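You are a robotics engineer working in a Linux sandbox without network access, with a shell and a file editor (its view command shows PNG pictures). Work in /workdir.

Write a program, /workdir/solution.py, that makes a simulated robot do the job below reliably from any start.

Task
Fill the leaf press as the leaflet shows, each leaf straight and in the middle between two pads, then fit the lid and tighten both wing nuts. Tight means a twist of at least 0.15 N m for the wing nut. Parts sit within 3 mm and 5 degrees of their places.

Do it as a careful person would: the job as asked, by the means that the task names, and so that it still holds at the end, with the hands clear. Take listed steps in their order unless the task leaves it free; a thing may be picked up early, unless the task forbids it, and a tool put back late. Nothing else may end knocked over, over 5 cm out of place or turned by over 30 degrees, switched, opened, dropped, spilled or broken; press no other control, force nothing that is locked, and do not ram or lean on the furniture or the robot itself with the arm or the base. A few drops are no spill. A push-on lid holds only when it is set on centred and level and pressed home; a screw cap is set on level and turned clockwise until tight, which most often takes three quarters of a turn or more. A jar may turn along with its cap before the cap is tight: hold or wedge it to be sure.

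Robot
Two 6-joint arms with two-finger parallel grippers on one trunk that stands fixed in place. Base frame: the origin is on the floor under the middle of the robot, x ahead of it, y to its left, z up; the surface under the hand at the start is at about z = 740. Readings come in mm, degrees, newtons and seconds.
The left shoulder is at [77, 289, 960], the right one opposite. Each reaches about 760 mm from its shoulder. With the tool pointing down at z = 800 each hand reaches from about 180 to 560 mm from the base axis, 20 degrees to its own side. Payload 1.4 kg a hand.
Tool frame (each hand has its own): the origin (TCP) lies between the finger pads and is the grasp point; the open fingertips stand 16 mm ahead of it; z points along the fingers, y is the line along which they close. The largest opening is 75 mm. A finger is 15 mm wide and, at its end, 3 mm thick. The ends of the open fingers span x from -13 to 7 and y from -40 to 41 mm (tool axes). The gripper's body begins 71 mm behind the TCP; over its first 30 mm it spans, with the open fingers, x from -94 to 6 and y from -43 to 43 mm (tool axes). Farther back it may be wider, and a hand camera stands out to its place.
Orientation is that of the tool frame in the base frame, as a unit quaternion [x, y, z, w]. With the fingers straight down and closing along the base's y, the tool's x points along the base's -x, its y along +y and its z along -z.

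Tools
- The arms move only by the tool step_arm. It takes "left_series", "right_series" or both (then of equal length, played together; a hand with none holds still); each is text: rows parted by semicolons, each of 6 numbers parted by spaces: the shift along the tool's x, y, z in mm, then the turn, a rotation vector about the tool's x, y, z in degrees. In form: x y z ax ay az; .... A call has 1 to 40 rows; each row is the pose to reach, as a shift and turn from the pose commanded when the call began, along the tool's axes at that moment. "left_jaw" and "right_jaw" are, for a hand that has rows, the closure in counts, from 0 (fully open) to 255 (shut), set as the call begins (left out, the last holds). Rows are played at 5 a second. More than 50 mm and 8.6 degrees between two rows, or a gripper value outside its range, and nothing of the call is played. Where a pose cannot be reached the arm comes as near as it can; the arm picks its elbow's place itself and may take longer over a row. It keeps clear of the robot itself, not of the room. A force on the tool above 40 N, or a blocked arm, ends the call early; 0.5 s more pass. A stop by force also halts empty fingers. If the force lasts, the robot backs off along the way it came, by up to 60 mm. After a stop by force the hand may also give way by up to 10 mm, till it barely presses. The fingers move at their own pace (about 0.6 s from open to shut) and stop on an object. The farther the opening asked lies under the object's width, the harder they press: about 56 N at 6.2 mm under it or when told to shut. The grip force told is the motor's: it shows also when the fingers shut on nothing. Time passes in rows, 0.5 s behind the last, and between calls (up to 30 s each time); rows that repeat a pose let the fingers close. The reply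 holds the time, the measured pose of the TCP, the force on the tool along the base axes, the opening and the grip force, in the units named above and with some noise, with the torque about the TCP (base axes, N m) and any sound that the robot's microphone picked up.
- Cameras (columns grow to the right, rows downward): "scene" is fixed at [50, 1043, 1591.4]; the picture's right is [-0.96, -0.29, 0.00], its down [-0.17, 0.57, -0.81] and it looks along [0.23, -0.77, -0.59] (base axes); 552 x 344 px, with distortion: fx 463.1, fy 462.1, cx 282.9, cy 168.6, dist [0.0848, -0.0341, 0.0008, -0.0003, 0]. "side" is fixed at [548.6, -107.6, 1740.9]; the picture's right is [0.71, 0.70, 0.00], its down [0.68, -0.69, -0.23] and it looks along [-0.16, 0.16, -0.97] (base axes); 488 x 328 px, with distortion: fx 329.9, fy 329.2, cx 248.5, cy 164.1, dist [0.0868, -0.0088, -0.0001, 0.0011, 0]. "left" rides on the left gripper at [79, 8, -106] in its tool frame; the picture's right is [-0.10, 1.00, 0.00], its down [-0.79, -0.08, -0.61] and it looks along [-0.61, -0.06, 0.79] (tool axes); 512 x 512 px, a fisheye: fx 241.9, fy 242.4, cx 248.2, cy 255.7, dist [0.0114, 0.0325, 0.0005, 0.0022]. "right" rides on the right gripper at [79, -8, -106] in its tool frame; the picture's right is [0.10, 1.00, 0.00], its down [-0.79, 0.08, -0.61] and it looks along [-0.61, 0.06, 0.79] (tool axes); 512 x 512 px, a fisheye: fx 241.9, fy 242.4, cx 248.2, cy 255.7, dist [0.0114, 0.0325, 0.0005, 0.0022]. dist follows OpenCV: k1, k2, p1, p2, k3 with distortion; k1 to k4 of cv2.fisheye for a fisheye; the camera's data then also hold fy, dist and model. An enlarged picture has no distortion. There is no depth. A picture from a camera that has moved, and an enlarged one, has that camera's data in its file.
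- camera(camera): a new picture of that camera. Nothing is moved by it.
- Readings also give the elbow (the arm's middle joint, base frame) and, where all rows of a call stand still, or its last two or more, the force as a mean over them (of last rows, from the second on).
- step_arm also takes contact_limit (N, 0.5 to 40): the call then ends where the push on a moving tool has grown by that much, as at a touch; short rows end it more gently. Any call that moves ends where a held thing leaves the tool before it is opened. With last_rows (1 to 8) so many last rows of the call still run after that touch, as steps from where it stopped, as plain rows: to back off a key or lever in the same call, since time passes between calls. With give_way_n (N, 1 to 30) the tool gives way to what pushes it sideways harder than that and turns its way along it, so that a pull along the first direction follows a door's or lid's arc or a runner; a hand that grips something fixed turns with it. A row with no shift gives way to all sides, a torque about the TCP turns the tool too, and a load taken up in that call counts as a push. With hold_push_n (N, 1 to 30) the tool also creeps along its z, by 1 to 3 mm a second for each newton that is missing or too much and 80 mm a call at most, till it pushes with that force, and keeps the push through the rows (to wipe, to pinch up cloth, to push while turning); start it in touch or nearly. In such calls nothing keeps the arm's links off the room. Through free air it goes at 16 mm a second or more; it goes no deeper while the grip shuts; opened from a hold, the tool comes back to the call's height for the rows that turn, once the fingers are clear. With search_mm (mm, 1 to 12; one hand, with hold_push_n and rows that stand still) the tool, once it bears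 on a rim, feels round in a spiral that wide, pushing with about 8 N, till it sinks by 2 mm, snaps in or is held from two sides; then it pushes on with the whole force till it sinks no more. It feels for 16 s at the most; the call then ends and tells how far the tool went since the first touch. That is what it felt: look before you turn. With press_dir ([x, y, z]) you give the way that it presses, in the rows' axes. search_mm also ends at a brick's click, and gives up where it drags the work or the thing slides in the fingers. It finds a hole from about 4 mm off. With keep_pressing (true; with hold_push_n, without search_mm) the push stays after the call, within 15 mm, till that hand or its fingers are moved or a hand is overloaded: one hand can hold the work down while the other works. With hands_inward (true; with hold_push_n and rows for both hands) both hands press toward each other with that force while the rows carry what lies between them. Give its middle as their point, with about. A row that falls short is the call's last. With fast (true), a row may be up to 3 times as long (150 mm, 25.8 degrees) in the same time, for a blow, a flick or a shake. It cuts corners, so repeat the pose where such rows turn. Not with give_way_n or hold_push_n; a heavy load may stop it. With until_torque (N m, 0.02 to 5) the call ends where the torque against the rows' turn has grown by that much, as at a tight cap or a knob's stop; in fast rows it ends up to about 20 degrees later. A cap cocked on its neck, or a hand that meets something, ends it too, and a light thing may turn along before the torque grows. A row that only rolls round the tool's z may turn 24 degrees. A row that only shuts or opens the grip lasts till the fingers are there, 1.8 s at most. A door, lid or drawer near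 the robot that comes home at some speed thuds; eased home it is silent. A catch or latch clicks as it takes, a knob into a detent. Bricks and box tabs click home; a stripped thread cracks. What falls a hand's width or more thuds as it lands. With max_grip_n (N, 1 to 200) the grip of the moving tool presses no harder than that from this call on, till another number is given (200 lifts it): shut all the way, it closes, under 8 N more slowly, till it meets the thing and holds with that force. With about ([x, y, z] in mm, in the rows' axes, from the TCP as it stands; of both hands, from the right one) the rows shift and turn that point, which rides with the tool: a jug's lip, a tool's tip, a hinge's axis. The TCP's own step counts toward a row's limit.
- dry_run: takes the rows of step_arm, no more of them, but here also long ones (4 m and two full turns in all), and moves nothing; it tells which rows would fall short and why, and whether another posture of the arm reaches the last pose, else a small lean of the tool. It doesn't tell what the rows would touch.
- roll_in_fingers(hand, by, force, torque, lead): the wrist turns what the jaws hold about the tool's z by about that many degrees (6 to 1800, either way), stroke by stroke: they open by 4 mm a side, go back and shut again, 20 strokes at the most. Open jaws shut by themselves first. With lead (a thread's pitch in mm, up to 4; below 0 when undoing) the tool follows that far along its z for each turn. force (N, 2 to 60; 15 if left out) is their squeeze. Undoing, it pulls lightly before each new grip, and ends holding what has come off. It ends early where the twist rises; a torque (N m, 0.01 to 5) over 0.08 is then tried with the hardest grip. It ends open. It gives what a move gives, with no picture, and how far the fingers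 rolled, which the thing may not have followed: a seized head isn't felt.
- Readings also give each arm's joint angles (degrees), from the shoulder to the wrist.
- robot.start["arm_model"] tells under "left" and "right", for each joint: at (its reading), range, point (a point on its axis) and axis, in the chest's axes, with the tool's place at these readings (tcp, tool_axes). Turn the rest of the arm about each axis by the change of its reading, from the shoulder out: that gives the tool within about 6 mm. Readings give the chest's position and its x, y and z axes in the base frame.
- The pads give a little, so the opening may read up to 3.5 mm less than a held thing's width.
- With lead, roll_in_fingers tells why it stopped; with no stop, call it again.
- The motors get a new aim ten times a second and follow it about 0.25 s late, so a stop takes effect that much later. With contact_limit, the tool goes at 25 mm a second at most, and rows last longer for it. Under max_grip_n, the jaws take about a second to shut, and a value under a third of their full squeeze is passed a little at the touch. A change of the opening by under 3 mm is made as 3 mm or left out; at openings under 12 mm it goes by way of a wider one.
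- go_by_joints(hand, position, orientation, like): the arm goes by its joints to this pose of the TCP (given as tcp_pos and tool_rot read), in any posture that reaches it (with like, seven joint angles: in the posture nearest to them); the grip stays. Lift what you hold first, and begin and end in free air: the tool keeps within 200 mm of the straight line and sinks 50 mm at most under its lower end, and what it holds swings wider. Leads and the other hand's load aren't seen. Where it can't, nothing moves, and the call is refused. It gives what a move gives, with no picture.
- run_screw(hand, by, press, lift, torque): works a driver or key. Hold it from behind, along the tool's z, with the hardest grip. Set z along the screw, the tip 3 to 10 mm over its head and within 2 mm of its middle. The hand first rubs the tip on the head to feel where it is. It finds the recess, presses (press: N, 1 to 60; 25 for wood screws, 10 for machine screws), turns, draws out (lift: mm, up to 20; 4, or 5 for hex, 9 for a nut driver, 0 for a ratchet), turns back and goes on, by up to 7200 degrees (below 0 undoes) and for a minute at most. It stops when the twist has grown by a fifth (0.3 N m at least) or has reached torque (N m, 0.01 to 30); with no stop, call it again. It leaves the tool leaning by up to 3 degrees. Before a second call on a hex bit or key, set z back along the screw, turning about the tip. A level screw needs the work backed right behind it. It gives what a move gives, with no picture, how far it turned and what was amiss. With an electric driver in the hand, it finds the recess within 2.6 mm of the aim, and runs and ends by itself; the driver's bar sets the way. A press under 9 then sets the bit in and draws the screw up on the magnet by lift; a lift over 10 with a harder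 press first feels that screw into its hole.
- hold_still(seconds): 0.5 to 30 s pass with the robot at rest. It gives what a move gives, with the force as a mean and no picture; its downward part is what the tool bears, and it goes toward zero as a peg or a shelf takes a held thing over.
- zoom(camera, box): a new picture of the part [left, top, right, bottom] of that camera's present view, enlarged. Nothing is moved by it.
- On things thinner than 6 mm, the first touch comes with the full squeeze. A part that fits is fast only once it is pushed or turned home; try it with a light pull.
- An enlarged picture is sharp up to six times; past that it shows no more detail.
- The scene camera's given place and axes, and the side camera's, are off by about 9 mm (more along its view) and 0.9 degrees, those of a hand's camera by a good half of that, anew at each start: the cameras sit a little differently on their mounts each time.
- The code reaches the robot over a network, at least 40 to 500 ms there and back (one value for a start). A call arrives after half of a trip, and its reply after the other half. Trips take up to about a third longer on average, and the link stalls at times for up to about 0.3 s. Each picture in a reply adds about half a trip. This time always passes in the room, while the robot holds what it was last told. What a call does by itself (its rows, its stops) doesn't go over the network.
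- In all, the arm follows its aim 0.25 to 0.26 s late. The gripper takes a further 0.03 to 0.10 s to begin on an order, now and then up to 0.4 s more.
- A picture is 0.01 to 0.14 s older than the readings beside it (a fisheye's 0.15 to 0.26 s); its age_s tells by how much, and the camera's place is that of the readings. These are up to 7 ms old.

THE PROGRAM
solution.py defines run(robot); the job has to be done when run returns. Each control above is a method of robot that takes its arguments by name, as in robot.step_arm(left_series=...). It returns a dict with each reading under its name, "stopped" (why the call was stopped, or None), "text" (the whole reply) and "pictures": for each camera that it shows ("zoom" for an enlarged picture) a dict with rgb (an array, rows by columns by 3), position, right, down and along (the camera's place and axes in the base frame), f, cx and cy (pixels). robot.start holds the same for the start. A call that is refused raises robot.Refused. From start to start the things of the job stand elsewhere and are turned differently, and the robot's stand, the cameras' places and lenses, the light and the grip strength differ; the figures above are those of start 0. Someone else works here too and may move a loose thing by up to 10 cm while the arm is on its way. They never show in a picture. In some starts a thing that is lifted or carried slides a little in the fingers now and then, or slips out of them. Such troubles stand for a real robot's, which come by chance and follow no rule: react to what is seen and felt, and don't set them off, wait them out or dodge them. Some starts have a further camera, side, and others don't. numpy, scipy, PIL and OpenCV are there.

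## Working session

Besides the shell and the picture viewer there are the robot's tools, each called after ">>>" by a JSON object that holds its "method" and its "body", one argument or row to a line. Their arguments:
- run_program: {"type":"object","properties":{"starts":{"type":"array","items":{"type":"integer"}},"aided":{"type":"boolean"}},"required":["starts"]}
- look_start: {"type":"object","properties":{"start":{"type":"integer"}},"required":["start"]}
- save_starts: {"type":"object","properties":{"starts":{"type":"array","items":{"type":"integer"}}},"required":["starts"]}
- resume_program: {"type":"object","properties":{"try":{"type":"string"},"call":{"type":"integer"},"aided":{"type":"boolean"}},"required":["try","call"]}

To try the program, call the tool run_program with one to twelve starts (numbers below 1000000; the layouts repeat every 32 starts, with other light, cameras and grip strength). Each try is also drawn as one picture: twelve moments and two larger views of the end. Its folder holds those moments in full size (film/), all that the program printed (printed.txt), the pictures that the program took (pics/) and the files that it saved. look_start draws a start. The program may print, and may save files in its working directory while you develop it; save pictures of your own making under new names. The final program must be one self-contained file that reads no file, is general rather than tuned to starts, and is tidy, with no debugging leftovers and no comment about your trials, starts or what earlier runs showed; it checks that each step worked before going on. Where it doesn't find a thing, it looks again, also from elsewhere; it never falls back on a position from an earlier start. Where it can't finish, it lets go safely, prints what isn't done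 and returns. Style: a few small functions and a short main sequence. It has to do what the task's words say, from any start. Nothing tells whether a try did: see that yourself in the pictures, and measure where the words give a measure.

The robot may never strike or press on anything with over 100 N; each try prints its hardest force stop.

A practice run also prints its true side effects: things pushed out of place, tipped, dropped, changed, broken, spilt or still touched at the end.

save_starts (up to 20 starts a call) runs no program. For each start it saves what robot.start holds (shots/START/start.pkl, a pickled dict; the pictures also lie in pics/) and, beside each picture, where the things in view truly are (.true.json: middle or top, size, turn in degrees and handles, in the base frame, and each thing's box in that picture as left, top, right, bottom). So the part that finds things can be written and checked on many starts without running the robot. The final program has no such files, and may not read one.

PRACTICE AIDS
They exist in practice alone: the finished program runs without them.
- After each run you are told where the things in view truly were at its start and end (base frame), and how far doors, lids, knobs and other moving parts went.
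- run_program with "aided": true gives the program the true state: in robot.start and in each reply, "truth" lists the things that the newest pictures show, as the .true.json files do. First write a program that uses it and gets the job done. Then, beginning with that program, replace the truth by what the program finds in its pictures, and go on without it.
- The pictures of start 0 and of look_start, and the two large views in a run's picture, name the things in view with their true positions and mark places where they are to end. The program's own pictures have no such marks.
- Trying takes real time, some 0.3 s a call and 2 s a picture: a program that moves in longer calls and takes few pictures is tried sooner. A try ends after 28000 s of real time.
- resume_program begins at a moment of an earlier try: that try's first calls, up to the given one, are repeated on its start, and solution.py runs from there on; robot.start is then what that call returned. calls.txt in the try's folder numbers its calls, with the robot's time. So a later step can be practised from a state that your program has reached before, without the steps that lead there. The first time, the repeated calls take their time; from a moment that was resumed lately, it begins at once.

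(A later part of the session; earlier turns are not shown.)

```bash
cd /workdir; wc -l src/*.py; cat src/f_layers.py
```

```text
  103 src/a_geometry.py
  155 src/b_shapes.py
  347 src/c_vision.py
  420 src/d_arm.py
  207 src/e_cell.py
  358 src/f_layers.py
  411 src/g_nuts.py
   30 src/z_main.py
 2031 total


# ---------------------------------------------------------------- carrying flat parts

LOW_CRUISE = 28
"""How far a part is lifted to clear the rests and the nuts."""
LEAF_PLAY = 2.4
"""How far off the middle a leaf may lie before it is taken up again."""


def grasps(kind, exact):
    """Ways to hold a flat part by its long edges, in its own frame; exact ones show all of it to the camera."""
    places = (0, -10, 10) if exact else (0, -10, 10, -45, 45, -62, 62, -70, 70)
    if kind.is_leaf:
        places = [STATIONS[np.argmax(BLADES[kind.shape.material])]]
    tilts = (0, 10, 20, -10, -20) if exact else (0, 10, 20, 30, 38, 45, 48, -10, -20)
    for along, tilt in sorted(product(places, tilts), key=lambda way: 2 * abs(way[0]) + abs(way[1])):
        for flip in (0, 180):
            yield tips_at(along, 0, -kind.depth, flip, tilt)


def opening(kind):
    return kind.width + (12 if kind.is_leaf else 16)


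def off_the_floor(cell, kind, pose, grasp):
    """The grasp, raised as far as the fingertips need. A leaf that lies flat on something needs them to touch it."""
    floor = lowest(pose, kind.corners * [1, 1, 0])
    if kind is BASE:
        floor -= FEET
    elif floor > TABLE + REST / 2 and not covered(cell.press, HALF_LENGTH, HALF_WIDTH)[cells_of(pose[:3, 3])]:
        floor -= REST
    depth = floor + (-1.5 if kind.is_leaf else 0.7) - lowest(pose @ grasp, fingertips(opening(kind)))
    return shift(z=max(depth, 0)) @ grasp


def plan_move(cell, kind, pose, goals, into_press=False):
    """An arm, a grasp and the first of the goals to which they can bring the part, or None."""
    here = cell.chart.heights(None if kind is BASE or apart(pose, cell.press) < 30 else cell.press)
    there = cell.chart.heights() if into_press else here
    lift = shift(z=BOLT_TOP + 2 - cell.filling if into_press else LOW_CRUISE - 10)
    holds = [off_the_floor(cell, kind, pose, grasp) for grasp in grasps(kind, into_press)]
    arms, spare = cell.by_distance(pose[:3, 3]), 7 * (1 + cell.misses % 4)
    for group in ([arm] for arm in arms) if into_press else [arms]:
        ways = [(arm, grasp) for grasp, arm in product(holds, group)
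                if clears(pose @ grasp, here) and arm.can_grasp(pose @ grasp, spare)]
        for goal, (arm, grasp) in product(goals, ways):
            if clears(goal @ grasp, there) and arm.reaches(goal @ grasp) and arm.can_grasp(lift @ goal @ grasp, 12):
                return arm, grasp, goal
    return None


def pick(cell, arm, kind, pose, grasp):
    """Takes hold of a part that was seen at this pose. Returns its pose in the hand, or None if it lies elsewhere."""
    cell.use(arm).travel(arm.over(pose @ grasp, 50), opening(kind))
    if kind is BASE:
        seen = None if cell.sight_press(arm) is None else cell.press
    else:
        seen = cell.sight(arm, kind, pose, known=True)
    if seen is None or apart(seen, pose) > 25 or abs(wrap(yaw_of(seen) - yaw_of(pose))) > 12:
        return None
    hand = seen @ off_the_floor(cell, kind, seen, grasp)
    if not arm.reaches(hand, shift(z=6) @ hand, room=0.6):
        cell.misses += 1
        return None
    cell.misses = 0
    arm.settle(hand, within=1.2, tries=2)
    blocked = arm.pose[2, 3] - hand[2, 3]
    if blocked > 3:
        arm.settle(shift(z=blocked - 1.5) @ hand, tries=1)
    held = inv(arm.pose) @ seen
    arm.take(kind.squeeze, carry(held, kind.shape.points))
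    if not kind.width - 7 < arm.width < kind.width + 3:
        raise Trouble(f"the {kind.name} is not between the fingers")
    return held


def set_down(arm, hand, width, lift=LOW_CRUISE):
    """Carries what the hand holds low over the table to this pose of the hand, and lets go."""
    arm.travel(arm.over(hand, 14), height=hand[2, 3] + lift)
    arm.slide(hand, step=5)
    arm.release(width)
    arm.rise(45)


def raking_path(kind, pose, pull, hand, along, behind):
    """The hands that set the fingertips behind a part's long edge, draw it along and leave it, and where it then is."""
    side, way = -np.sign(pose[:2, 1] @ pull), norm(pull)
    edge = level(*carry(pose, [along, side * kind.width / 2, kind.thickness]), yaw_of(pose) + side * 90)
    room = edge[2, 3] - min(lowest(pose, kind.corners), TABLE)
    depth = min(8, max(room - 1, 3)) if behind > 0 else 6
    path = (behind, 5), (behind, -depth), (min(behind, 0) - way, -depth), (min(behind, 0) - way + 6, 12)
    hands = [edge @ shift(x + 4, 0, z) @ hand for x, z in path]
    return hands, edge @ shift(-0.4 * way if along else -way) @ inv(edge) @ pose


def raking_ways(cell, kind, pose):
    """Arm, opening and path details that bring a part out from the beam, or else nearer, the lid by its nearer end."""
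    for behind, arm in product((14, 9, 4, -12), cell.by_distance(pose[:3, 3])):
        if pose[0, 3] < BEAM_FRONT + 115:
            for lean, yaw in product((25, 35), (90, -90)):
                yield arm, 0, (np.array([45, 0]), turn(y=-lean) @ tips_at(0, 0, 0, yaw), 0, behind)
            continue
        along = min((-55, 55), key=lambda x: arm.distance(carry(pose, [x, 0, 0]))) if kind is LID else 0
        way = 40 if along else np.clip(arm.distance(pose[:3, 3]) - 460, 40, 95)
        pull = -way * turn(z=arm.bearing(pose[:3, 3]))[:2, 0]
        for tilt in (30, 38, 44, 48):
            yield arm, 20 if along else OPEN, (pull, tips_at(0, 0, 0, 0, tilt), along, behind)


def rake(cell, kind, pose):
    """Draws a part into reach with the fingertips. Returns about where it then is."""
    heights = cell.chart.heights(cell.press)
    for arm, width, details in raking_ways(cell, kind, pose):
        path = raking_path(kind, pose, *details)[0]
        if clears(path[1], heights, width) and arm.reaches(*path, path[0] @ shift(z=-45), width=width):
            cell.use(arm).release(width)
            arm.travel(path[0] @ shift(z=-45))
            seen = cell.sight(arm, kind, pose, known=True)
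            if seen is None or apart(seen, pose) > 20:
                return seen
            path, then = raking_path(kind, seen, *details)
            if arm.reaches(*path, room=0.6, width=width):
                for hand in path:
                    arm.slide(hand, step=6)
                return then
    raise Trouble(f"the {kind.name} lies out of reach")


def spare_places(cell, kind, pose):
    """Bare places on the table for a loose part, the handiest first."""
    places = cell.chart.places(HALF_LENGTH, HALF_WIDTH, range(0, 180, 30), cell.press)
    reach = np.min([norm(places[:, :2] - arm.pivots[0, :2], axis=1) for arm in cell.arms], axis=0)
    cramped = np.maximum(110 - norm(places[:, :2] - cell.press[:2, 3], axis=1), 0)
    cost = (2 * np.maximum(abs(reach - 380) - 50, 0) + 0.2 * norm(places[:, :2] - pose[:2, 3], axis=1)
            + 2 * cramped - 3 * np.minimum(places[:, 3], 35))
    return [level(x, y, TABLE, yaw + flip) for x, y, yaw, _ in places[np.argsort(cost)[:40]] for flip in (0, 180)]


def move_aside(cell, kind, pose):
    """Brings a part to where it is in nobody's way and easy to take. Returns about where it then is."""
    plan = None if kind.is_leaf else plan_move(cell, kind, pose, spare_places(cell, kind, pose))
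    if plan is None:
        return rake(cell, kind, pose)
    arm, grasp, goal = plan
    held = pick(cell, arm, kind, pose, grasp)
    if held is None:
        return None
    arm.rise(LOW_CRUISE + 10)
    set_down(arm, goal @ inv(arm.measure_load(kind.shape, held)), OPEN, lift=75)
    return goal


def free_the_leaves(cell):
    """Moves the lid aside if it lies on a leaf or too close to one."""
    lid = None
    for _ in range(4):
        lid = cell.lid = cell.locate(LID, lid)
        arm = cell.use(cell.nearest_arm(lid[:3, 3]))
        arm.face(lid[:3, 3], 130)
        rgb, valid = from_above(arm.look(), REST + LEAF)
        leaves = np.any([colour_mask(colour, rgb) for colour in BLADES], axis=0) & valid
        leaves = cv2.morphologyEx(leaves.astype(np.uint8), cv2.MORPH_OPEN, disc(5)) > 0
        if not (leaves & covered(flattened(lid), HALF_LENGTH + 16, HALF_WIDTH + 16)).any():
            return
        lid = move_aside(cell, LID, lid)
    raise Trouble("the lid cannot be moved off the leaves")


# ---------------------------------------------------------------- filling the press

def places_in_press(cell, kind):
    """Both ways round in which a layer can lie; leaves point the same way if they can."""
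    return [cell.press @ turn(z=flip) @ shift(z=cell.filling) for flip in (cell.leaf_flip, 180 - cell.leaf_flip)]


def aim_at_press(cell, arm, hand):
    """Measures the press with the empty hand nearly where it will hold the part. Returns whether it was there."""
    before, camera = cell.press, (inv(cell.press) @ hand @ arm.mount)[0, 3]
    slanted = min(abs(camera), BOLT_X - 30) if abs(camera) < BOLT_X else max(abs(camera), BOLT_X + 30)
    view = before @ shift(np.sign(camera) * slanted - camera) @ inv(before) @ hand
    view = view if arm.reaches(view, shift(z=8) @ view) else hand
    cell.use(arm).travel(shift(z=8) @ view, OPEN)
    arm.settle(view, tries=1)
    if cell.sight_press(arm) is None:
        cell.find_press()
        return False
    return apart(cell.press, before) < 12


def fetch(cell, kind, hint):
    """Finds a part and lifts it. Returns the arm, the part's pose in the hand and which way round it will lie."""
    for _ in range(9):
        pose = hint = cell.locate(kind, hint)
        plan = plan_move(cell, kind, pose, places_in_press(cell, kind), into_press=True)
        if plan is None:
            hint = rake_or_move(cell, kind, pose)
            continue
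        arm, grasp, goal = plan
        flip = abs(round(wrap(yaw_of(goal) - yaw_of(cell.press))))
        if kind.is_leaf or aim_at_press(cell, arm, shift(z=BOLT_TOP + 4 - cell.filling) @ goal @ grasp):
            held = pick(cell, arm, kind, pose, grasp)
            if held is not None:
                arm.rise(LOW_CRUISE)
                return arm, arm.measure_load(kind.shape, held), flip
    raise Trouble(f"the {kind.name} cannot be picked up")


def rake_or_move(cell, kind, pose):
    arm = cell.nearest_arm(pose[:3, 3])
    crosswise = abs(wrap(yaw_of(pose) - arm.bearing(pose[:3, 3]), 180)) > 50
    if kind is BLOTTER and crosswise and arm.distance(pose[:3, 3]) > 490:
        return rake(cell, kind, pose)
    return move_aside(cell, kind, pose)


def look_past_load(cell, arm, held, flip):
    """Holds the part beside the press, so that the camera sees both bolts, and measures the press."""
    back = -np.sign((inv(held) @ arm.mount)[0, 3])
    for attempt in range(4):
        above = cell.press @ turn(z=flip) @ shift(z=BOLT_TOP + 12)
        sides = sorted((-1, 1), key=lambda side: abs(arm.distance(carry(above, [0, 80 * side, 0])) - 380))
        views = [above @ shift(back * x, side * y) @ inv(held) for x, y in ((30, 82), (0, 72)) for side in sides]
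        views = [T for T in views if arm.reaches(T)]
        if not views:
            break
        view = views[attempt % len(views)]
        cell.use(arm).travel(view, height=view[2, 3] + 12)
        if cell.sight_press(arm) is not None:
            return
        cell.find_press()
    raise Trouble("the press cannot be measured")


def side_view_error(cell, arm, held, flip):
    """Checks that the press is still where the empty hand saw it, and tells how far off the look past the load is."""
    exact = cell.press
    look_past_load(cell, arm, held, flip)
    error = inv(cell.press) @ exact
    return error if norm(error[:2, 3]) < 4.5 and abs(yaw_of(error)) < 2 else np.eye(4)


def low_over(kind, held, place, floor):
    """The hand that holds a part just over its place, with the fingertips off the layer beneath."""
    hand = place @ inv(held)
    return shift(z=3.5 + max(floor - lowest(hand, fingertips(kind.width)), 0)) @ hand


def thread_on(cell, arm, kind, held, flip):
    """Lowers a pad or the lid over both bolts, trying a little to each side if it stays on their tips."""
    error = side_view_error(cell, arm, held, flip)
    for x, y in ((0, 0), (0, 0), (0, 1.8), (0, -1.8), (1.8, 0), (-1.8, 0)):
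        press = cell.press @ error @ turn(z=flip)
        tips = press @ shift(x, y, BOLT_TOP)
        arm.slide(tips @ shift(z=12) @ inv(held), step=20)
        held = arm.measure_load(kind.shape, held)
        arm.settle(tips @ shift(z=4) @ inv(held), within=0.6)
        arm.slide(tips @ shift(z=-7) @ inv(held), step=2)
        now = arm.measure_load(kind.shape, held)
        if carry(inv(tips) @ arm.pose @ now, [[-BOLT_X, 0, 0], [BOLT_X, 0, 0]])[:, 2].max() < -3.2:
            arm.slide(low_over(kind, now, press @ shift(z=cell.filling), press[2, 3] + cell.stack), step=4)
            return
        arm.rise(30)
        held = arm.measure_load(kind.shape, now)
        look_past_load(cell, arm, held, flip)
    raise Trouble(f"the {kind.name} does not go over the bolts")


def lay_leaf(cell, arm, kind, held, flip):
    """Brings a leaf down over the middle of the top pad, which shows all round it."""
    def place():
        return cell.press @ turn(z=flip) @ shift(z=cell.filling)

    def low():
        return low_over(kind, held, place(), place()[2, 3])

    for _ in range(3):
        above = place() @ shift(z=BOLT_TOP + 12 - cell.filling) @ inv(held)
        cell.use(arm).travel(above, height=above[2, 3] + 12)
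        view = cell.sight_press(arm)
        if view is not None:
            break
        look_past_load(cell, arm, held, flip)
    held = arm.measure_load(kind.shape, held, view=view)
    arm.slide(shift(z=6) @ low(), step=8)
    for attempt in range(9):
        view = cell.sight_press(arm)
        held = arm.measure_load(kind.shape, held, view=view)
        off = to_six(inv(place()) @ arm.pose @ held)
        if view is not None and attempt and norm(off[:2]) < 0.45 + 0.12 * attempt and abs(off[5]) < 1.2:
            return
        arm.settle(low(), within=0.45, tries=3)
    raise Trouble(f"the {kind.name} cannot be brought over the middle of the press")


def misplaced(cell, arm, kind, flip):
    """Looks at the layer that was put down last. Returns None if it lies right, or else about where it is."""
    beneath = cell.layers[-1] if cell.layers else BASE
    cell.layers.append(kind)
    try:
        view = cell.sight_press(arm) or cell.check_press(arm)
    finally:
        cell.layers.pop()
    place = cell.press @ turn(z=flip) @ shift(z=cell.filling)
    if beneath.is_leaf:
        middle = view.cover([carry(place, 0.6 * beneath.corners)]) > view.blind
        return place if colour_mask(beneath.shape.material, view.rgb)[middle].sum() > 0.3 * middle.sum() else None
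    spread, play = ((8, 8, 0.4, 0.5, 0.5, 8), LEAF_PLAY) if kind.is_leaf else ((8, 8, 4, 2, 2, 8), 6.0)
    found = best_fit(view, kind.shape, nearby(place, 5, 4), spread)
    off = to_six(inv(place) @ found.pose)
    if found.score > 0.7 and norm(off[:2]) < play and -4 < off[2] < 7 and norm(off[3:]) < 4:
        return None
    return found.pose


def add_layer(cell, kind):
    """Puts the next layer into the press and checks it."""
    hint, cell.lost = cell.lost, None
    for _ in range(4):
        arm, held, flip = fetch(cell, kind, hint)
        (lay_leaf if kind.is_leaf else thread_on)(cell, arm, kind, held, flip)
        arm.let_fall(arm.width + 13, 55)
        hint = misplaced(cell, arm, kind, flip)
        if hint is None:
            cell.layers.append(kind)
            cell.leaf_flip = flip if kind.is_leaf else cell.leaf_flip
            return
    cell.lost = hint
    raise Trouble(f"the {kind.name} does not lie right")


def persist(step, cell, *details, tries=5):
    """Repeats a step, from empty hands, until it works."""
    for _ in range(tries - 1):
        try:
            return step(cell, *details)
        except Trouble as trouble:
            print(f"Trying again, because {trouble}.")
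            empty_hands(cell)
    return step(cell, *details)


def empty_hands(cell):
    """Puts back whatever the hands hold and lifts them clear. Notes where a part has slipped out."""
    for arm in cell.arms:
        if arm.source is not None:
            cell.lost = level(*arm.pose[:2, 3], TABLE + REST, yaw_of(arm.pose))
        for _ in range(3):
            if arm.source is not None and arm.width > 2:
                with suppress(Trouble):
                    source = arm.source
                    set_down(cell.use(arm), shift(z=1) @ source, min(arm.width + 16, OPEN), lift=90)
                    cell.lost = level(*source[:2, 3], TABLE + REST, yaw_of(source))
        if arm not in cell.parked:
            with suppress(Trouble):
                cell.let_go(arm)
                arm.release(min(arm.width + 16, OPEN))
                arm.rise(50)
```

```bash
cd /workdir; cat src/e_cell.py src/z_main.py
```

```text
# ---------------------------------------------------------------- the workplace

LOOKOUTS = [(390, 350), (570, 340), (390, 120), (570, 120), (390, -110), (570, -120), (400, -300)]
"""Places to look at; together their pictures cover what the hands can reach."""
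CALIBRATION_VIEWS = [(0, 10), (-80, 0), (40, 25), (80, 0), (-40, 20), (0, 35)]
ROUGHLY = (20, 20, 12, 10, 8, 10)


class Cell:
    """Both arms and what is known of the table and the press."""

    def __init__(self, robot):
        self.arms = self.left, self.right = Arm(robot, "left"), Arm(robot, "right")
        self.calibration, self.chart = Calibration(self.arms), Chart()
        self.press, self.lid, self.layers, self.leaf_flip, self.nuts = None, None, [], 0, {}
        self.parked, self.steadying, self.misses, self.lost = set(), None, 0, None

    @property
    def filling(self):
        """How high the next layer will lie over the underside of the press."""
        return BOARD + sum(kind.thickness for kind in self.layers)

    @property
    def stack(self):
        """The height of the top layer that is as large as the press."""
        return self.filling - (LEAF if self.layers and self.layers[-1].is_leaf else 0)

    def other(self, arm):
        return self.right if arm is self.left else self.left

    def park(self, arm):
        if arm not in self.parked:
            self.let_go(arm)
            arm.travel(hand_at(290, arm.sign * 400, 930, arm.sign * 15), OPEN)
            self.parked.add(arm)

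    def use(self, arm):
        """Gives the table to one arm."""
        self.park(self.other(arm))
        self.let_go(arm)
        self.parked.discard(arm)
        return arm

    def let_go(self, arm):
        if arm is self.steadying:
            self.steadying = None
            arm.release()
            arm.slide(shift(z=35) @ arm.pose @ shift(z=-45))

    def by_distance(self, point):
        return sorted(self.arms, key=lambda arm: arm.distance(point))

    def nearest_arm(self, point):
        return self.by_distance(point)[0]

    def lookouts(self, side):
        """Wide pictures from one place after another, beginning on the given side."""
        for x, y in sorted(LOOKOUTS, key=lambda place: round(abs(place[1] - 110 - 230 * side) / 100)):
            arm = self.use(self.nearest_arm(np.array([x, y])))
            arm.face(np.array([x, y, TABLE]), 200)
            view = arm.look()
            if self.press is not None:
                self.chart.update(view, self.press)
            yield arm, view

    def survey(self):
        self.chart = Chart()
        for _ in self.lookouts(side=1):
            pass

    # ------------------------------------------------------------ finding parts

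    def sight(self, arm, kind, guess, margin=16, known=False):
        """Looks closely at a flat part. Returns its pose, or None if it is not there.

        Unless the part is known to be there, its holes or its colour have to tell that it is the right one.
        """
        view = arm.look_closely(carry(guess, kind.shape.points), margin)
        if kind.is_leaf:
            ways = guess, guess @ shift(8) @ turn(z=180)
            fits = [best_fit(view, kind.shape, nearby(T, 5, 4), ROUGHLY) for T in ways]
            found = max(fits, key=lambda found: found.score - found.roughness)
            right = found.score > 0.75 and leaf_colour(view, kind.shape, found.pose) == kind.shape.material
        else:
            found = best_fit(view, kind.shape, nearby(guess, 8, 4, roll=15), ROUGHLY, reach=8)
            right = found.score > 0.75 and (known or found.share("hole") > 0.3) and not self.is_other(kind, found.pose)
        if not right:
            return None
        return found.pose if tilt_of(found.pose) > 4.5 else flattened(found.pose)

    def locate(self, kind, hint=None):
        """Finds a loose part of this kind, where it was last or else anywhere; of several it takes the handiest."""
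        for arm, guess, margin in self.candidates(kind, hint):
            pose = self.sight(arm, kind, guess, margin)
            if pose is not None:
                return shift(z=max(TABLE - lowest(pose, kind.corners * [1, 1, 0]), 0)) @ pose
        raise Trouble(f"no loose {kind.name} is to be seen")

    def candidates(self, kind, hint):
        """Places where such a part may lie, each with the arm whose camera is on it and a margin for the doubt."""
        if hint is not None:
            arm = self.use(self.nearest_arm(hint[:3, 3]))
            arm.face(hint[:3, 3], 130)
            yield arm, hint, 30
            view = arm.look()
            guesses = [T for height in (REST - 4, 35, 52) for T in self.spot(view, kind, height)]
            yield from ((arm, T, 16) for T in sorted(guesses, key=lambda T: apart(T, hint)) if apart(T, hint) < 130)
        for height, bleached in ((REST - 4, False), (35, False), (REST - 4, True)):
            for arm, view in self.lookouts(kind.side):
                for guess in sorted(self.spot(view, kind, height, bleached), key=lambda T: abs(T[0, 3] - 380)):
                    yield arm, guess, 16

    def spot(self, view, kind, height, bleached=False):
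        guesses = spot_flat(view, kind, height, bleached)
        return [T for T in guesses if height > REST or kind.is_leaf or apart(T, self.press) > 30]

    def is_other(self, kind, pose):
        """Whether what looks like a loose pad or lid at this pose is in fact the press, or the lid instead of a pad."""
        off = to_six(inv(self.press) @ pose)
        stacked = norm(off[:2]) < 15 and off[2] < self.stack - 1 and tilt_of(pose) < 5
        return stacked or kind is BLOTTER and self.lid is not None and apart(pose, self.lid) < 25

    # ------------------------------------------------------------ the press

    def fit_stack(self, arm, margin=14, hidden=()):
        """A close picture of where the press is thought to be, and the fit of its outline."""
        shape = top_shape(self.stack)
        blockers = [*hidden, *(self.steadying.blockers() if self.steadying not in (None, arm) else [])]
        view = arm.look_closely(carry(self.press, np.vstack([shape.points, *bolts(BOARD)])), margin, blockers)
        found = best_fit(view, shape, nearby(self.press, 9, 4), (15, 15, 8, 3, 3, 8), reach=8, enough=0.88)
        if self.layers and (abs(found.pose[2, 3] - TABLE - FEET) > 12 or tilt_of(found.pose) > 6):
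            found = Fit(self.press)
        return view, found

    def sight_press(self, arm, mark=None, margin=14):
        """Measures the press where it is thought to be. Returns the picture, or None if it is not there."""
        view, found = self.fit_stack(arm, margin)
        if found.score < 0.7:
            return None
        top, bare = found.pose, [x for x in ENDS if x not in self.nuts]
        if self.layers:
            found = fit_bolts(view, top, self.stack, bare) if bare else Fit(top)
        if max(found.share("post"), found.share("tip")) < 0.5 or self.layers and found.share("tip") < 0.5:
            if self.layers != LAYERS:
                return None
            self.press = flattened(top, FULL * UP, TABLE + FEET + FULL)
            return view
        if mark is None:
            mark = self.calibration.new_mark(flattened(found.pose, height=TABLE + FEET))
        self.press = self.calibration.add(arm, mark, found)
        view.camera = arm.pose @ arm.mount
        return view

    def find_press(self):
        """Searches the table for the press."""
        top = BLOTTER if top_shape(self.stack).material == "pad" else LID
        known = self.press
        for bleached in (False, True):
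            for arm, view in self.lookouts(BASE.side):
                for guess in spot_flat(view, top, FEET + self.stack - top.thickness, bleached):
                    self.press = flattened(guess, height=TABLE + FEET)
                    if known is not None and abs(wrap(yaw_of(guess) - yaw_of(known))) > 90:
                        self.press = self.press @ turn(z=180)
                    if self.sight_press(arm, margin=22) is not None:
                        return
                    self.press = known
        raise Trouble("the press is not to be seen")

    def check_press(self, arm):
        """Measures the press afresh from above; searches for it if it has been moved."""
        for _ in range(3):
            self.use(arm).face(self.press[:3, 3] + self.stack * UP, 95)
            view = self.sight_press(arm)
            if view is not None:
                return view
            self.find_press()
        raise Trouble("the press cannot be measured")

    # ------------------------------------------------------------ calibration

    def align_camera(self, arm):
        """Finds out how the hand's camera really sits, from where it sees the fingers."""
        fits = []
        for x, y in ((400, 130), (420, 20), (400, 260), (480, 130)):
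            self.use(arm).face(np.array([x, arm.sign * y, TABLE]), 150)
            fits.append(arm.find_fingers())
            if len(fits) > 1 and max(found.score for found in fits) > 0.93:
                break
        arm.mount = inv(max(fits, key=lambda found: found.score).pose) @ arm.mount

    def calibrate(self, views):
        """Learns both arms' errors from seeing the press in several postures."""
        mark = self.calibration.new_mark(flattened(self.press, height=TABLE + FEET))
        for arm in sorted(self.arms, key=lambda arm: arm in self.parked):
            for yaw, tilt in CALIBRATION_VIEWS[:views]:
                self.use(arm).face(self.press[:3, 3], 115, yaw, tilt)
                if self.sight_press(arm, mark, margin=28) is None:
                    self.find_press()
                    mark = len(self.calibration.marks) - 1


def clears(hand, heights, width=OPEN):
    """Whether the hand's body stays off everything on the table."""
    points = carry(hand, hull(width))
    return (points[:, 2] > heights[cells_of(points)]).all()


def fill_and_close(cell):
    for arm in cell.arms:
        persist(Cell.align_camera, cell, arm)
    persist(Cell.find_press, cell, tries=2)
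    persist(Cell.calibrate, cell, 4)
    persist(Cell.survey, cell)
    persist(place_press, cell)
    persist(Cell.calibrate, cell, 6)
    persist(free_the_leaves, cell)
    for kind in LAYERS:
        persist(add_layer, cell, kind)
    persist(add_nuts, cell, tries=8)
    first, second = cell.nuts
    persist(tighten, cell, first, SNUG_TURNS)
    persist(tighten, cell, second)
    persist(tighten, cell, first)


def run(robot):
    cell = Cell(robot)
    try:
        fill_and_close(cell)
    except Trouble as trouble:
        print(f"Not done, because {trouble}.")
        empty_hands(cell)
    for arm in sorted(cell.arms, key=lambda arm: arm is cell.steadying):
        with suppress(Trouble):
            cell.park(arm)
```

```bash
cd /workdir; cat src/d_arm.py
```

```text
# ---------------------------------------------------------------- arms

JOINTS = [0, 1, 3, 4, 5, 6]
DOWN = np.diag([-1.0, 1.0, -1.0, 1.0])
CRUISE = TABLE + 105
PLAY = 0.15
"""Half the backlash of the first joint."""
ERROR_SPREAD = np.r_[1.5, 2, 2, 3, 3, 4, np.tile([1.5, 1, 1, 1, 1, 0.3], 2), 1, 1, 1, 0.05, 1, 1, 1, 0.6, 0.6, 0.3]
"""How large an arm's errors may be: each joint's offset, slope and bend, three sags, backlash, the hand's pose."""
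LEAST_BEND = 28.0
"""The arm cannot be steered with a straighter elbow."""
MARGINS = np.array([3.0, 3.0, 5.0, 3.0, 3.0, 3.0])
BEAM_FRONT, BEAM_BOTTOM, BEAM_TOP, FOOT_RADIUS = 165.0, 784.0, 864.0, 76.0
"""The beam that bears the arms, and each arm's foot on it."""
GIVE = np.array([0.14, 0.33, 0.29, 0.23, 0.2, 0.16])
"""How far each joint trails its command through friction."""


def pointing(yaw=0.0, tilt=0.0, lean=0.0):
    """A hand that points down, tilted about its closing line and leaning across it."""
    return turn(z=yaw) @ turn(x=lean) @ turn(y=-tilt) @ DOWN


def hand_at(x, y, z, yaw=0.0, tilt=0.0):
    return shift(x, y, z) @ pointing(yaw, tilt)


def tips_at(x, y, z, yaw=0.0, tilt=0.0):
    """A hand whose fingertips are over x, y and reach down to z."""
    return hand_at(x, y, z + 5.75 * abs(np.sin(np.radians(tilt))), yaw, tilt) @ shift(z=-TIP)


class Arm:
    """One arm. All poses that go in and out are true ones, as far as its calibration knows."""

    def __init__(self, robot, side):
        self.robot, self.side, self.sign = robot, side, 1 if side == "left" else -1
        start, model = robot.start, robot.start["arm_model"][side]
        chest = frame(start["chest position"], start["chest axes"])
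        self.rest = np.array(model["at"])[JOINTS]
        self.limits = np.array(model["range"])[JOINTS].T
        self.limits[0, 2] = LEAST_BEND
        self.pivots = carry(chest, np.array(model["point"])[JOINTS])
        axes = np.array(model["axis"])[JOINTS] @ chest[:3, :3].T
        self.axes = axes / norm(axes, axis=1)[:, None]
        self.rest_pose = chest @ frame(model["tcp"], model["tool_axes"])
        self.errors = np.zeros(len(ERROR_SPREAD))
        self.holding, self.source, self.slack, self.q = [], None, 0.0, self.rest
        self.note(start)
        self.aim, self.way = self.q, np.zeros(6)
        self.lens = start["pictures"][side]
        camera = frame(self.lens["position"], [self.lens[key] for key in ("right", "down", "along")])
        self.mount = inv(self.chain(self.q)[0]) @ camera

    # ------------------------------------------------------------ kinematics

    def chain(self, q):
        """The tool's nominal pose at these joint angles, and the joints' pivots and axes."""
        T, pivots, axes = np.eye(4), [], []
        for pivot, axis, angle in zip(self.pivots, self.axes, q - self.rest):
            pivots.append(T[:3, :3] @ pivot + T[:3, 3])
            axes.append(T[:3, :3] @ axis)
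            step = turn(*(axis * angle))
            step[:3, 3] = pivot - step[:3, :3] @ pivot
            T = T @ step
        return T @ self.rest_pose, np.array(pivots), np.array(axes)

    def error_terms(self, q, slack):
        """How much each entry of the error vector adds to each joint angle."""
        T, pivots, axes = self.chain(q)
        lever = (np.cross(carry(T, PALM.mean(0)) - pivots, -UP) * axes).sum(1) / 300
        away = np.radians(q - [30, 45, 75, 55, 90, 0])
        sag, play = np.diag(lever)[:, 1:4], np.eye(6)[:, :1] * slack / PLAY
        return np.c_[np.eye(6), np.diag(np.sin(away)), np.diag(1 - np.cos(away)), sag, play]

    def joint_errors(self, q, slack):
        return self.error_terms(q, slack) @ self.errors[:-6] + np.eye(6)[0] * slack

    def true_pose(self, q, slack=0.0):
        return self.chain(q + self.joint_errors(q, slack))[0] @ from_six(self.errors[-6:])

    def nominal_joints(self, T, q, limits=(-360, 360)):
        """Joint angles near q that bring the nominal tool to T, and how far it then misses."""
        last = np.inf
        for _ in range(25):
            now, pivots, axes = self.chain(q)
            miss = np.r_[T[:3, 3] - now[:3, 3], 3 * now[:3, :3] @ to_six(inv(now) @ T)[3:]]
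            if norm(miss) < 0.02 or abs(last - norm(miss)) < 0.05:
                break
            last = norm(miss)
            slope = np.c_[np.radians(np.cross(axes, now[:3, 3] - pivots)), 3 * axes].T
            step = np.linalg.solve(slope.T @ slope + 0.01 * np.eye(6), slope.T @ miss)
            q = np.clip(q + step * min(1, 40 / abs(step).max()), *limits)
        return q, norm(miss)

    def solve(self, T, near=None, room=0.4, slack=0.0):
        """The joint angles that truly reach T with some room to their limits, or None."""
        limits = self.limits + room * np.array([MARGINS, -MARGINS])
        T = T @ inv(from_six(self.errors[-6:]))
        q = self.first_guess(T) if near is None else near
        for _ in range(2):
            errors = self.joint_errors(q, slack)
            q, miss = self.nominal_joints(T, q + errors, limits + errors)
            q = q - errors
            if miss > 0.5:
                return None
        return q

    def posture(self, T, near=None, room=0.4, slack=0.0):
        """The same for a pose that has to be reached."""
        q = self.solve(T, near, room, slack)
        if q is None:
            raise Trouble(f"the {self.side} hand cannot reach its aim")
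        return q

    def gap_to_robot(self, q, width):
        """How far the hand is from the beam and from the arm's foot."""
        points = carry(self.chain(q)[0], np.r_[hull(width), finger_backs(width)])
        x, _, z = points.T
        beam = np.max([x - BEAM_FRONT, BEAM_BOTTOM - z, z - BEAM_TOP], axis=0)
        return min(beam.min(), norm(points[:, :2] - self.pivots[0, :2], axis=1).min() - FOOT_RADIUS)

    def first_guess(self, T):
        """A posture that faces T and has the wrist rolled about right."""
        facing = carry(self.rest_pose, PALM.mean(0))
        swing = wrap(self.bearing(carry(T, PALM.mean(0))) - self.bearing(facing))
        q = np.r_[self.rest[0] + swing * self.axes[0, 2], 45, 80, 45, 90, self.rest[5]]
        now, _, axes = self.chain(q)
        roll = wrap(np.degrees(np.arctan2(T[1, 1], T[0, 1]) - np.arctan2(now[1, 1], now[0, 1])))
        q[5] = wrap(q[5] + roll * np.sign(axes[5, 2]))
        return q

    def bearing(self, point):
        """The direction in which a point lies from the arm's foot."""
        return np.degrees(np.arctan2(*(point[:2] - self.pivots[0, :2])[::-1]))

    def distance(self, point):
        return norm(point[:2] - self.pivots[0, :2])

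    # ------------------------------------------------------------ moving

    def note(self, reply, path=()):
        """Takes this arm's readings from a reply."""
        side = self.side
        reading = shift(*reply[side + "_tcp_pos"])
        reading[:3, :3] = Rotation.from_quat(reply[side + "_tool_rot"]).as_matrix()
        q = self.nominal_joints(reading, np.array(reply[side + "_joint angles"])[JOINTS])[0]
        for step in np.diff([self.q[0], *(posture[0] for posture in path if abs(posture[0] - q[0]) > 0.6), q[0]]):
            self.slack = np.clip(self.slack - step, -PLAY, PLAY)
        self.q, self.reply = q, reply
        self.width = reply[side + "_gripper_width"]
        self.force = np.array(reply[side + "_ft_force"])
        self.moment = np.array(reply[side + "_moment"])

    @property
    def pose(self):
        return self.true_pose(self.q, self.slack)

    def rows(self, postures):
        """Rows for step_arm that lead each joint by as much as it trails."""
        origin, anchor, row, rows = inv(self.chain(self.aim + GIVE * self.way)[0]), self.aim, np.zeros(6), []
        for q in postures:
            moves = abs(q - anchor) > 0.06
            self.way, anchor = np.where(moves, np.sign(q - anchor), self.way), np.where(moves, q, anchor)
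            before, row = row, to_six(origin @ self.chain(q + GIVE * self.way)[0])
            if norm(row[3:] - before[3:]) > 180:
                row[3:] *= 1 - 360 / norm(row[3:])
            rows.append(" ".join(f"{x:.2f}" for x in row))
        self.aim = postures[-1]
        return ";".join(rows)

    def step(self, path, **options):
        """One call of step_arm. Returns how far the hand is then off its aim."""
        try:
            self.note(self.robot.step_arm(**{self.side + "_series": self.rows(path)}, **options), path)
        except self.robot.Refused as refusal:
            self.aim = self.q
            raise Trouble(f"a move was refused: {refusal}") from refusal
        return norm(to_six(inv(self.chain(self.aim)[0]) @ self.chain(self.q)[0]) * [1, 1, 1, 2, 2, 2])

    def play(self, postures, width=None, **options):
        """Runs through these joint postures, five a second, and waits for the arm. Returns why it stopped, or None."""
        if width is not None and not self.holding:
            options[self.side + "_jaw"] = int(round(255 * (1 - np.clip(width / OPEN, 0, 1))))
        for first in range(0, len(postures), 40):
            behind = self.step(postures[first:first + 40], **options)
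            for _ in range(3):
                if behind > 7 and not self.reply["stopped"]:
                    before, behind = behind, self.step([self.aim] * 3)
                    if before - behind < 1:
                        break
            if self.reply["stopped"] or behind > 30:
                self.aim = self.q
                return self.reply["stopped"] or "the arm fell short"
        return None

    def run(self, postures, width=None):
        """The same for a move that nothing should stop."""
        stopped = self.play(postures, width)
        if stopped:
            raise Trouble(f"the {self.side} arm was stopped: {stopped}")

    def swing(self, start, goal, step=35.0):
        """Postures from one to another, evenly spaced in the joints."""
        probes = [self.chain(start + (goal - start) * share)[0] for share in np.linspace(0, 1, 9)]
        moves = np.array([to_six(inv(a) @ b) for a, b in zip(probes, probes[1:])])
        count = int(8 * max(norm(moves[:, :3], axis=1).max() / step, norm(moves[:, 3:], axis=1).max() / 7.3)) + 1
        return [start + (goal - start) * (i + 1) / count for i in range(count)]

    def slide(self, T, step=12.0):
        """Moves along a straight line from where the hand is."""
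        begin, postures = self.pose, [self.q]
        move = to_six(inv(begin) @ T)
        for share in np.linspace(0, 1, int(max(norm(move[:3]) / step, norm(move[3:]) / 7)) + 2)[1:]:
            postures.append(self.posture(between(begin, T, share), postures[-1], slack=self.slack))
        self.aim = self.q
        self.play(postures[1:] + postures[-1:])

    def settle(self, T, within=0.8, tries=5):
        """Comes down to T in free air, again and again from the same side, until the hand is there."""
        goal = self.posture(T, self.q, slack=-PLAY)
        above = self.posture(shift(z=5) @ T, goal, room=0.1, slack=-PLAY)
        run_up = np.r_[-0.45, (np.sign(above - goal) * np.maximum(abs(above - goal), 0.45))[1:]]
        approach = [goal + run_up * share for share in (1, 0.7, 0.45, 0.27, 0.14, 0.05, 0, 0)]
        for attempt in range(tries):
            self.aim = self.q if attempt == 0 else (self.aim + self.q) / 2
            self.run(self.swing(self.q, approach[0], step=12) + approach)
            self.slack = -PLAY
            if norm(to_six(inv(T) @ self.pose) * [1, 1, 0.6, 0.4, 0.4, 1]) < within:
                break

    def land(self, T):
        """Goes on down from T until something holds the hand up, and eases off. Returns the height it got to."""
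        self.settle(T, within=0.7, tries=3)
        for depth in np.arange(3, 18, 1.5):
            self.run([self.posture(shift(z=-depth) @ T, self.aim, slack=self.slack)] * 2)
            if self.pose[2, 3] > T[2, 3] - depth + 3.2:
                break
        height = self.pose[2, 3]
        self.run([(self.aim + 2 * self.q) / 3])
        return height

    def travel(self, T, width=None, height=CRUISE):
        """Goes to T by way of a height at which it clears everything on the table."""
        goal = self.posture(T)
        self.aim = self.q
        rise, drop = self.climb(self.pose, self.q, height, bend=35), self.climb(T, goal, height, bend=35)
        self.run(rise)
        self.run(self.swing(self.aim, (drop or [goal])[-1]) + drop[-2::-1] + [goal, goal], width)
        if norm(self.pose[:3, 3] - T[:3, 3]) > 9:
            self.aim = self.q
            self.run(self.swing(self.q, goal, step=12) + [goal])

    def climb(self, T, q, height, step=20.0, room=0.7, bend=0.0):
        """Postures that lift the hand from T to a height.

        At the end of its reach it draws back as it rises, and after the first step also to keep the elbow bent.
        """
        postures = []
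        inward = self.pivots[0, :2] - T[:2, 3]
        while T[2, 3] < height - 1:
            rise = min(step, height - T[2, 3])
            ways = (shift(*(back * rise * inward / norm(inward)), rise) @ T for back in (0, 0.25, 0.5, 1))
            best = None
            for raised in ways:
                higher = self.solve(raised, q, room)
                if higher is not None:
                    best = raised, higher
                    if not postures or higher[2] > min(bend, q[2]):
                        break
            if best is None:
                break
            T, q = best
            postures.append(q)
        return postures

    def rise(self, height, width=None):
        """Lifts the hand by so much, as straight as its reach allows. The fingers get a head start."""
        self.aim = self.q
        postures = self.climb(self.pose, self.q, self.pose[2, 3] + height, step=8.0)
        self.run(postures if width is None else [self.q] + postures, width)

    def over(self, T, height):
        """The pose that the hand has when it has risen from T by so much."""
        q = self.posture(T)
        return self.true_pose(([q] + self.climb(T, q, T[2, 3] + height, room=1.05))[-1])

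    def reaches(self, *poses, room=1.25, width=OPEN):
        q = None
        for T in poses:
            q = self.solve(T, q, room)
            if q is None or self.gap_to_robot(q, width) < 6 * room:
                return False
        return True

    def can_grasp(self, T, spare=7):
        """Whether the hand reaches T with a little to spare, as a closer look may show the thing farther out or in."""
        outward = turn(z=self.bearing(T[:3, 3]))[:2, 0]
        return self.reaches(T, shift(*outward * spare, 10) @ T, shift(-spare / 2) @ T)

    def grip(self, force):
        """Shuts the fingers and waits until they hold."""
        self.play([self.aim] * (4 if force > 8 else 14), 0, max_grip_n=force)

    def take(self, force, load):
        """Grips a thing, given as points in the tool frame, and notes where it came from."""
        self.grip(force)
        self.holding, self.source = [load], self.pose

    def release(self, width=OPEN):
        self.holding, self.source = [], None
        self.play([self.aim] * 3, width)

    def let_fall(self, width, height):
        """Lets go and rises in one move, since the fingers' motion shakes the arm and would let it sink."""
        self.holding, self.source = [], None
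        self.rise(height, width)

    # ------------------------------------------------------------ the hand's camera

    def blockers(self):
        """What hides the table from a camera: the hand and what it holds."""
        pieces = [finger_solid(self.width, -1), finger_solid(self.width, 1), PALM, *self.holding]
        return [carry(self.pose, piece) for piece in pieces]

    def face(self, point, distance, yaw=0.0, tilt=0.0):
        """Points the open hand at a place from a distance, as nearly turned and tilted as asked as it can."""
        tilts = sorted(np.r_[tilt, np.arange(-24, 50, 8)], key=lambda other: abs(other - tilt - 1))
        for farther, share, tilt in product((0, 40), (1, 0.5, 0), tilts):
            T = hand_at(*point, self.bearing(point) + yaw * share, tilt) @ shift(z=-distance - farther)
            if self.reaches(T):
                return self.travel(T, OPEN)
        raise Trouble(f"the {self.side} hand cannot get near enough to look")

    def look(self):
        picture = self.robot.camera(camera=self.side)["pictures"][self.side]
        return View(picture, self.pose @ self.mount, self.blockers())

    def look_closely(self, points, margin=10.0, blockers=()):
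        """An enlarged picture that shows these points."""
        wide = View(self.lens, self.pose @ self.mount)
        uv = wide.pixels(points)
        room = margin / wide.mm_per_pixel(points)[:, None]
        low, high = np.maximum((uv - room).min(0), 30), np.minimum((uv + room).max(0), wide.size - 30)
        middle, half = (low + high) / 2, np.maximum((high - low) / 2, 42)
        corners = np.clip(np.r_[middle - half, middle + half], 0, wide.size.min())
        picture = self.robot.zoom(camera=self.side, box=[int(x) for x in corners])["pictures"]["zoom"]
        return View(picture, self.pose @ self.mount, [*self.blockers(), *blockers])

    def find_fingers(self):
        """Where the fingers show up, against where they should."""
        shape = Shape("finger", loops=[finger_outline(self.width, sign) for sign in (-1, 1)])
        view = View(self.look_closely(carry(self.pose, shape.points), margin=14).lens, self.mount)
        guesses = [shift(x, y) for x in (0, -6, 6) for y in (0, -8, 8)]
        return best_fit(view, shape, guesses, [8, 8, 8, 0.3, 0.3, 0.3], enough=1)

    def measure_load(self, shape, guess, spread=(8, 3, 5, 4, 10, 4), view=None):
        """The pose of the held part in the hand, from a new picture unless one is given."""
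        T = self.pose @ guess
        view = view or self.look_closely(carry(T, shape.points), margin=14)
        view = View(view.lens, self.pose @ self.mount, self.blockers()[:3])
        guesses = [T @ shift(x, 0, z) @ turn(y=pitch) for pitch, z, x in product((0, -8, 8), (0, -5), (0, -7, 7))]
        fits = best_fit(view, shape, [T], spread, reach=1.2), best_fit(view, shape, guesses, spread, reach=5)
        found = max(fits, key=lambda found: found.score + 0.4 * found.share("hole"))
        if found.score < 0.7:
            raise Trouble(f"the {self.side} hand does not hold the part as it should")
        held = inv(self.pose) @ found.pose
        self.holding = [carry(held, shape.points)]
        return held


class Calibration:
    """Works out both arms' errors from all sightings of parts that lie level at a known height."""

    NOISE = np.diag([0.3, 0.3, 0.5, 0.3, 0.25, 0.1]) ** 2

    def __init__(self, arms):
        self.arms, self.marks, self.sightings = arms, [], []

    def new_mark(self, pose):
        self.marks.append(pose)
        return len(self.marks) - 1

    def add(self, arm, mark, found):
        """Takes in one sighting of a mark and returns the level pose that it gives."""
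        weight = np.linalg.cholesky(inv(4 * inv(found.firmness + 1e-3 * np.eye(6)) + self.NOISE)).T
        seen = inv(arm.pose) @ found.pose
        self.sightings.append((arm, arm.q, arm.slack, mark, seen, weight))
        for _ in range(3):
            self.improve()
        off = to_six(inv(self.marks[mark]) @ arm.pose @ seen)
        free = [0, 1, 2, 5]
        x, y, z, yaw = np.linalg.lstsq(np.r_[weight[:, free], [[0, 0, 1, 0]]], np.r_[weight @ off, 0], rcond=None)[0]
        return self.marks[mark] @ level(x, y, z, yaw)

    def improve(self):
        """One step of robust least squares over the errors and the marks' places."""
        count = len(ERROR_SPREAD)
        stiffness = np.r_[np.tile(ERROR_SPREAD ** -2, 2), np.full(3 * len(self.marks), 1e-4)]
        normal = np.diag(stiffness)
        pull = -stiffness * np.r_[self.arms[0].errors, self.arms[1].errors, np.zeros(3 * len(self.marks))]
        for arm, q, slack, mark, seen, weight in self.sightings:
            hand, pivots, axes = arm.chain(q + arm.joint_errors(q, slack))
            part, back = hand @ from_six(arm.errors[-6:]) @ seen, self.marks[mark][:3, :3].T
            pivots, axes = np.r_[pivots, [hand[:3, 3]] * 3], np.r_[axes, hand[:3, :3].T]
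            turns = np.r_[back @ np.radians(np.cross(axes, part[:3, 3] - pivots)).T, back @ axes.T]
            shifts = np.r_[back @ hand[:3, :3], np.zeros((3, 3))]
            slope = np.zeros((6, len(pull)))
            first = self.arms.index(arm) * count
            slope[:, first:first + count] = np.c_[turns[:, :6] @ arm.error_terms(q, slack), shifts, turns[:, 6:]]
            slope[[0, 1, 5], 2 * count + 3 * mark + np.arange(3)] = -1
            slope, misfit = weight @ slope, weight @ to_six(inv(self.marks[mark]) @ part)
            trust = 1 / np.sqrt(1 + misfit @ misfit / 25)
            normal += trust * slope.T @ slope
            pull -= trust * slope.T @ misfit
        step = np.linalg.solve(normal, pull)
        for arm, change in zip(self.arms, step[:2 * count].reshape(2, -1)):
            arm.errors = arm.errors + change
        self.marks = [T @ level(x, y, 0, yaw) for T, (x, y, yaw) in zip(self.marks, step[2 * count:].reshape(-1, 3))]
```

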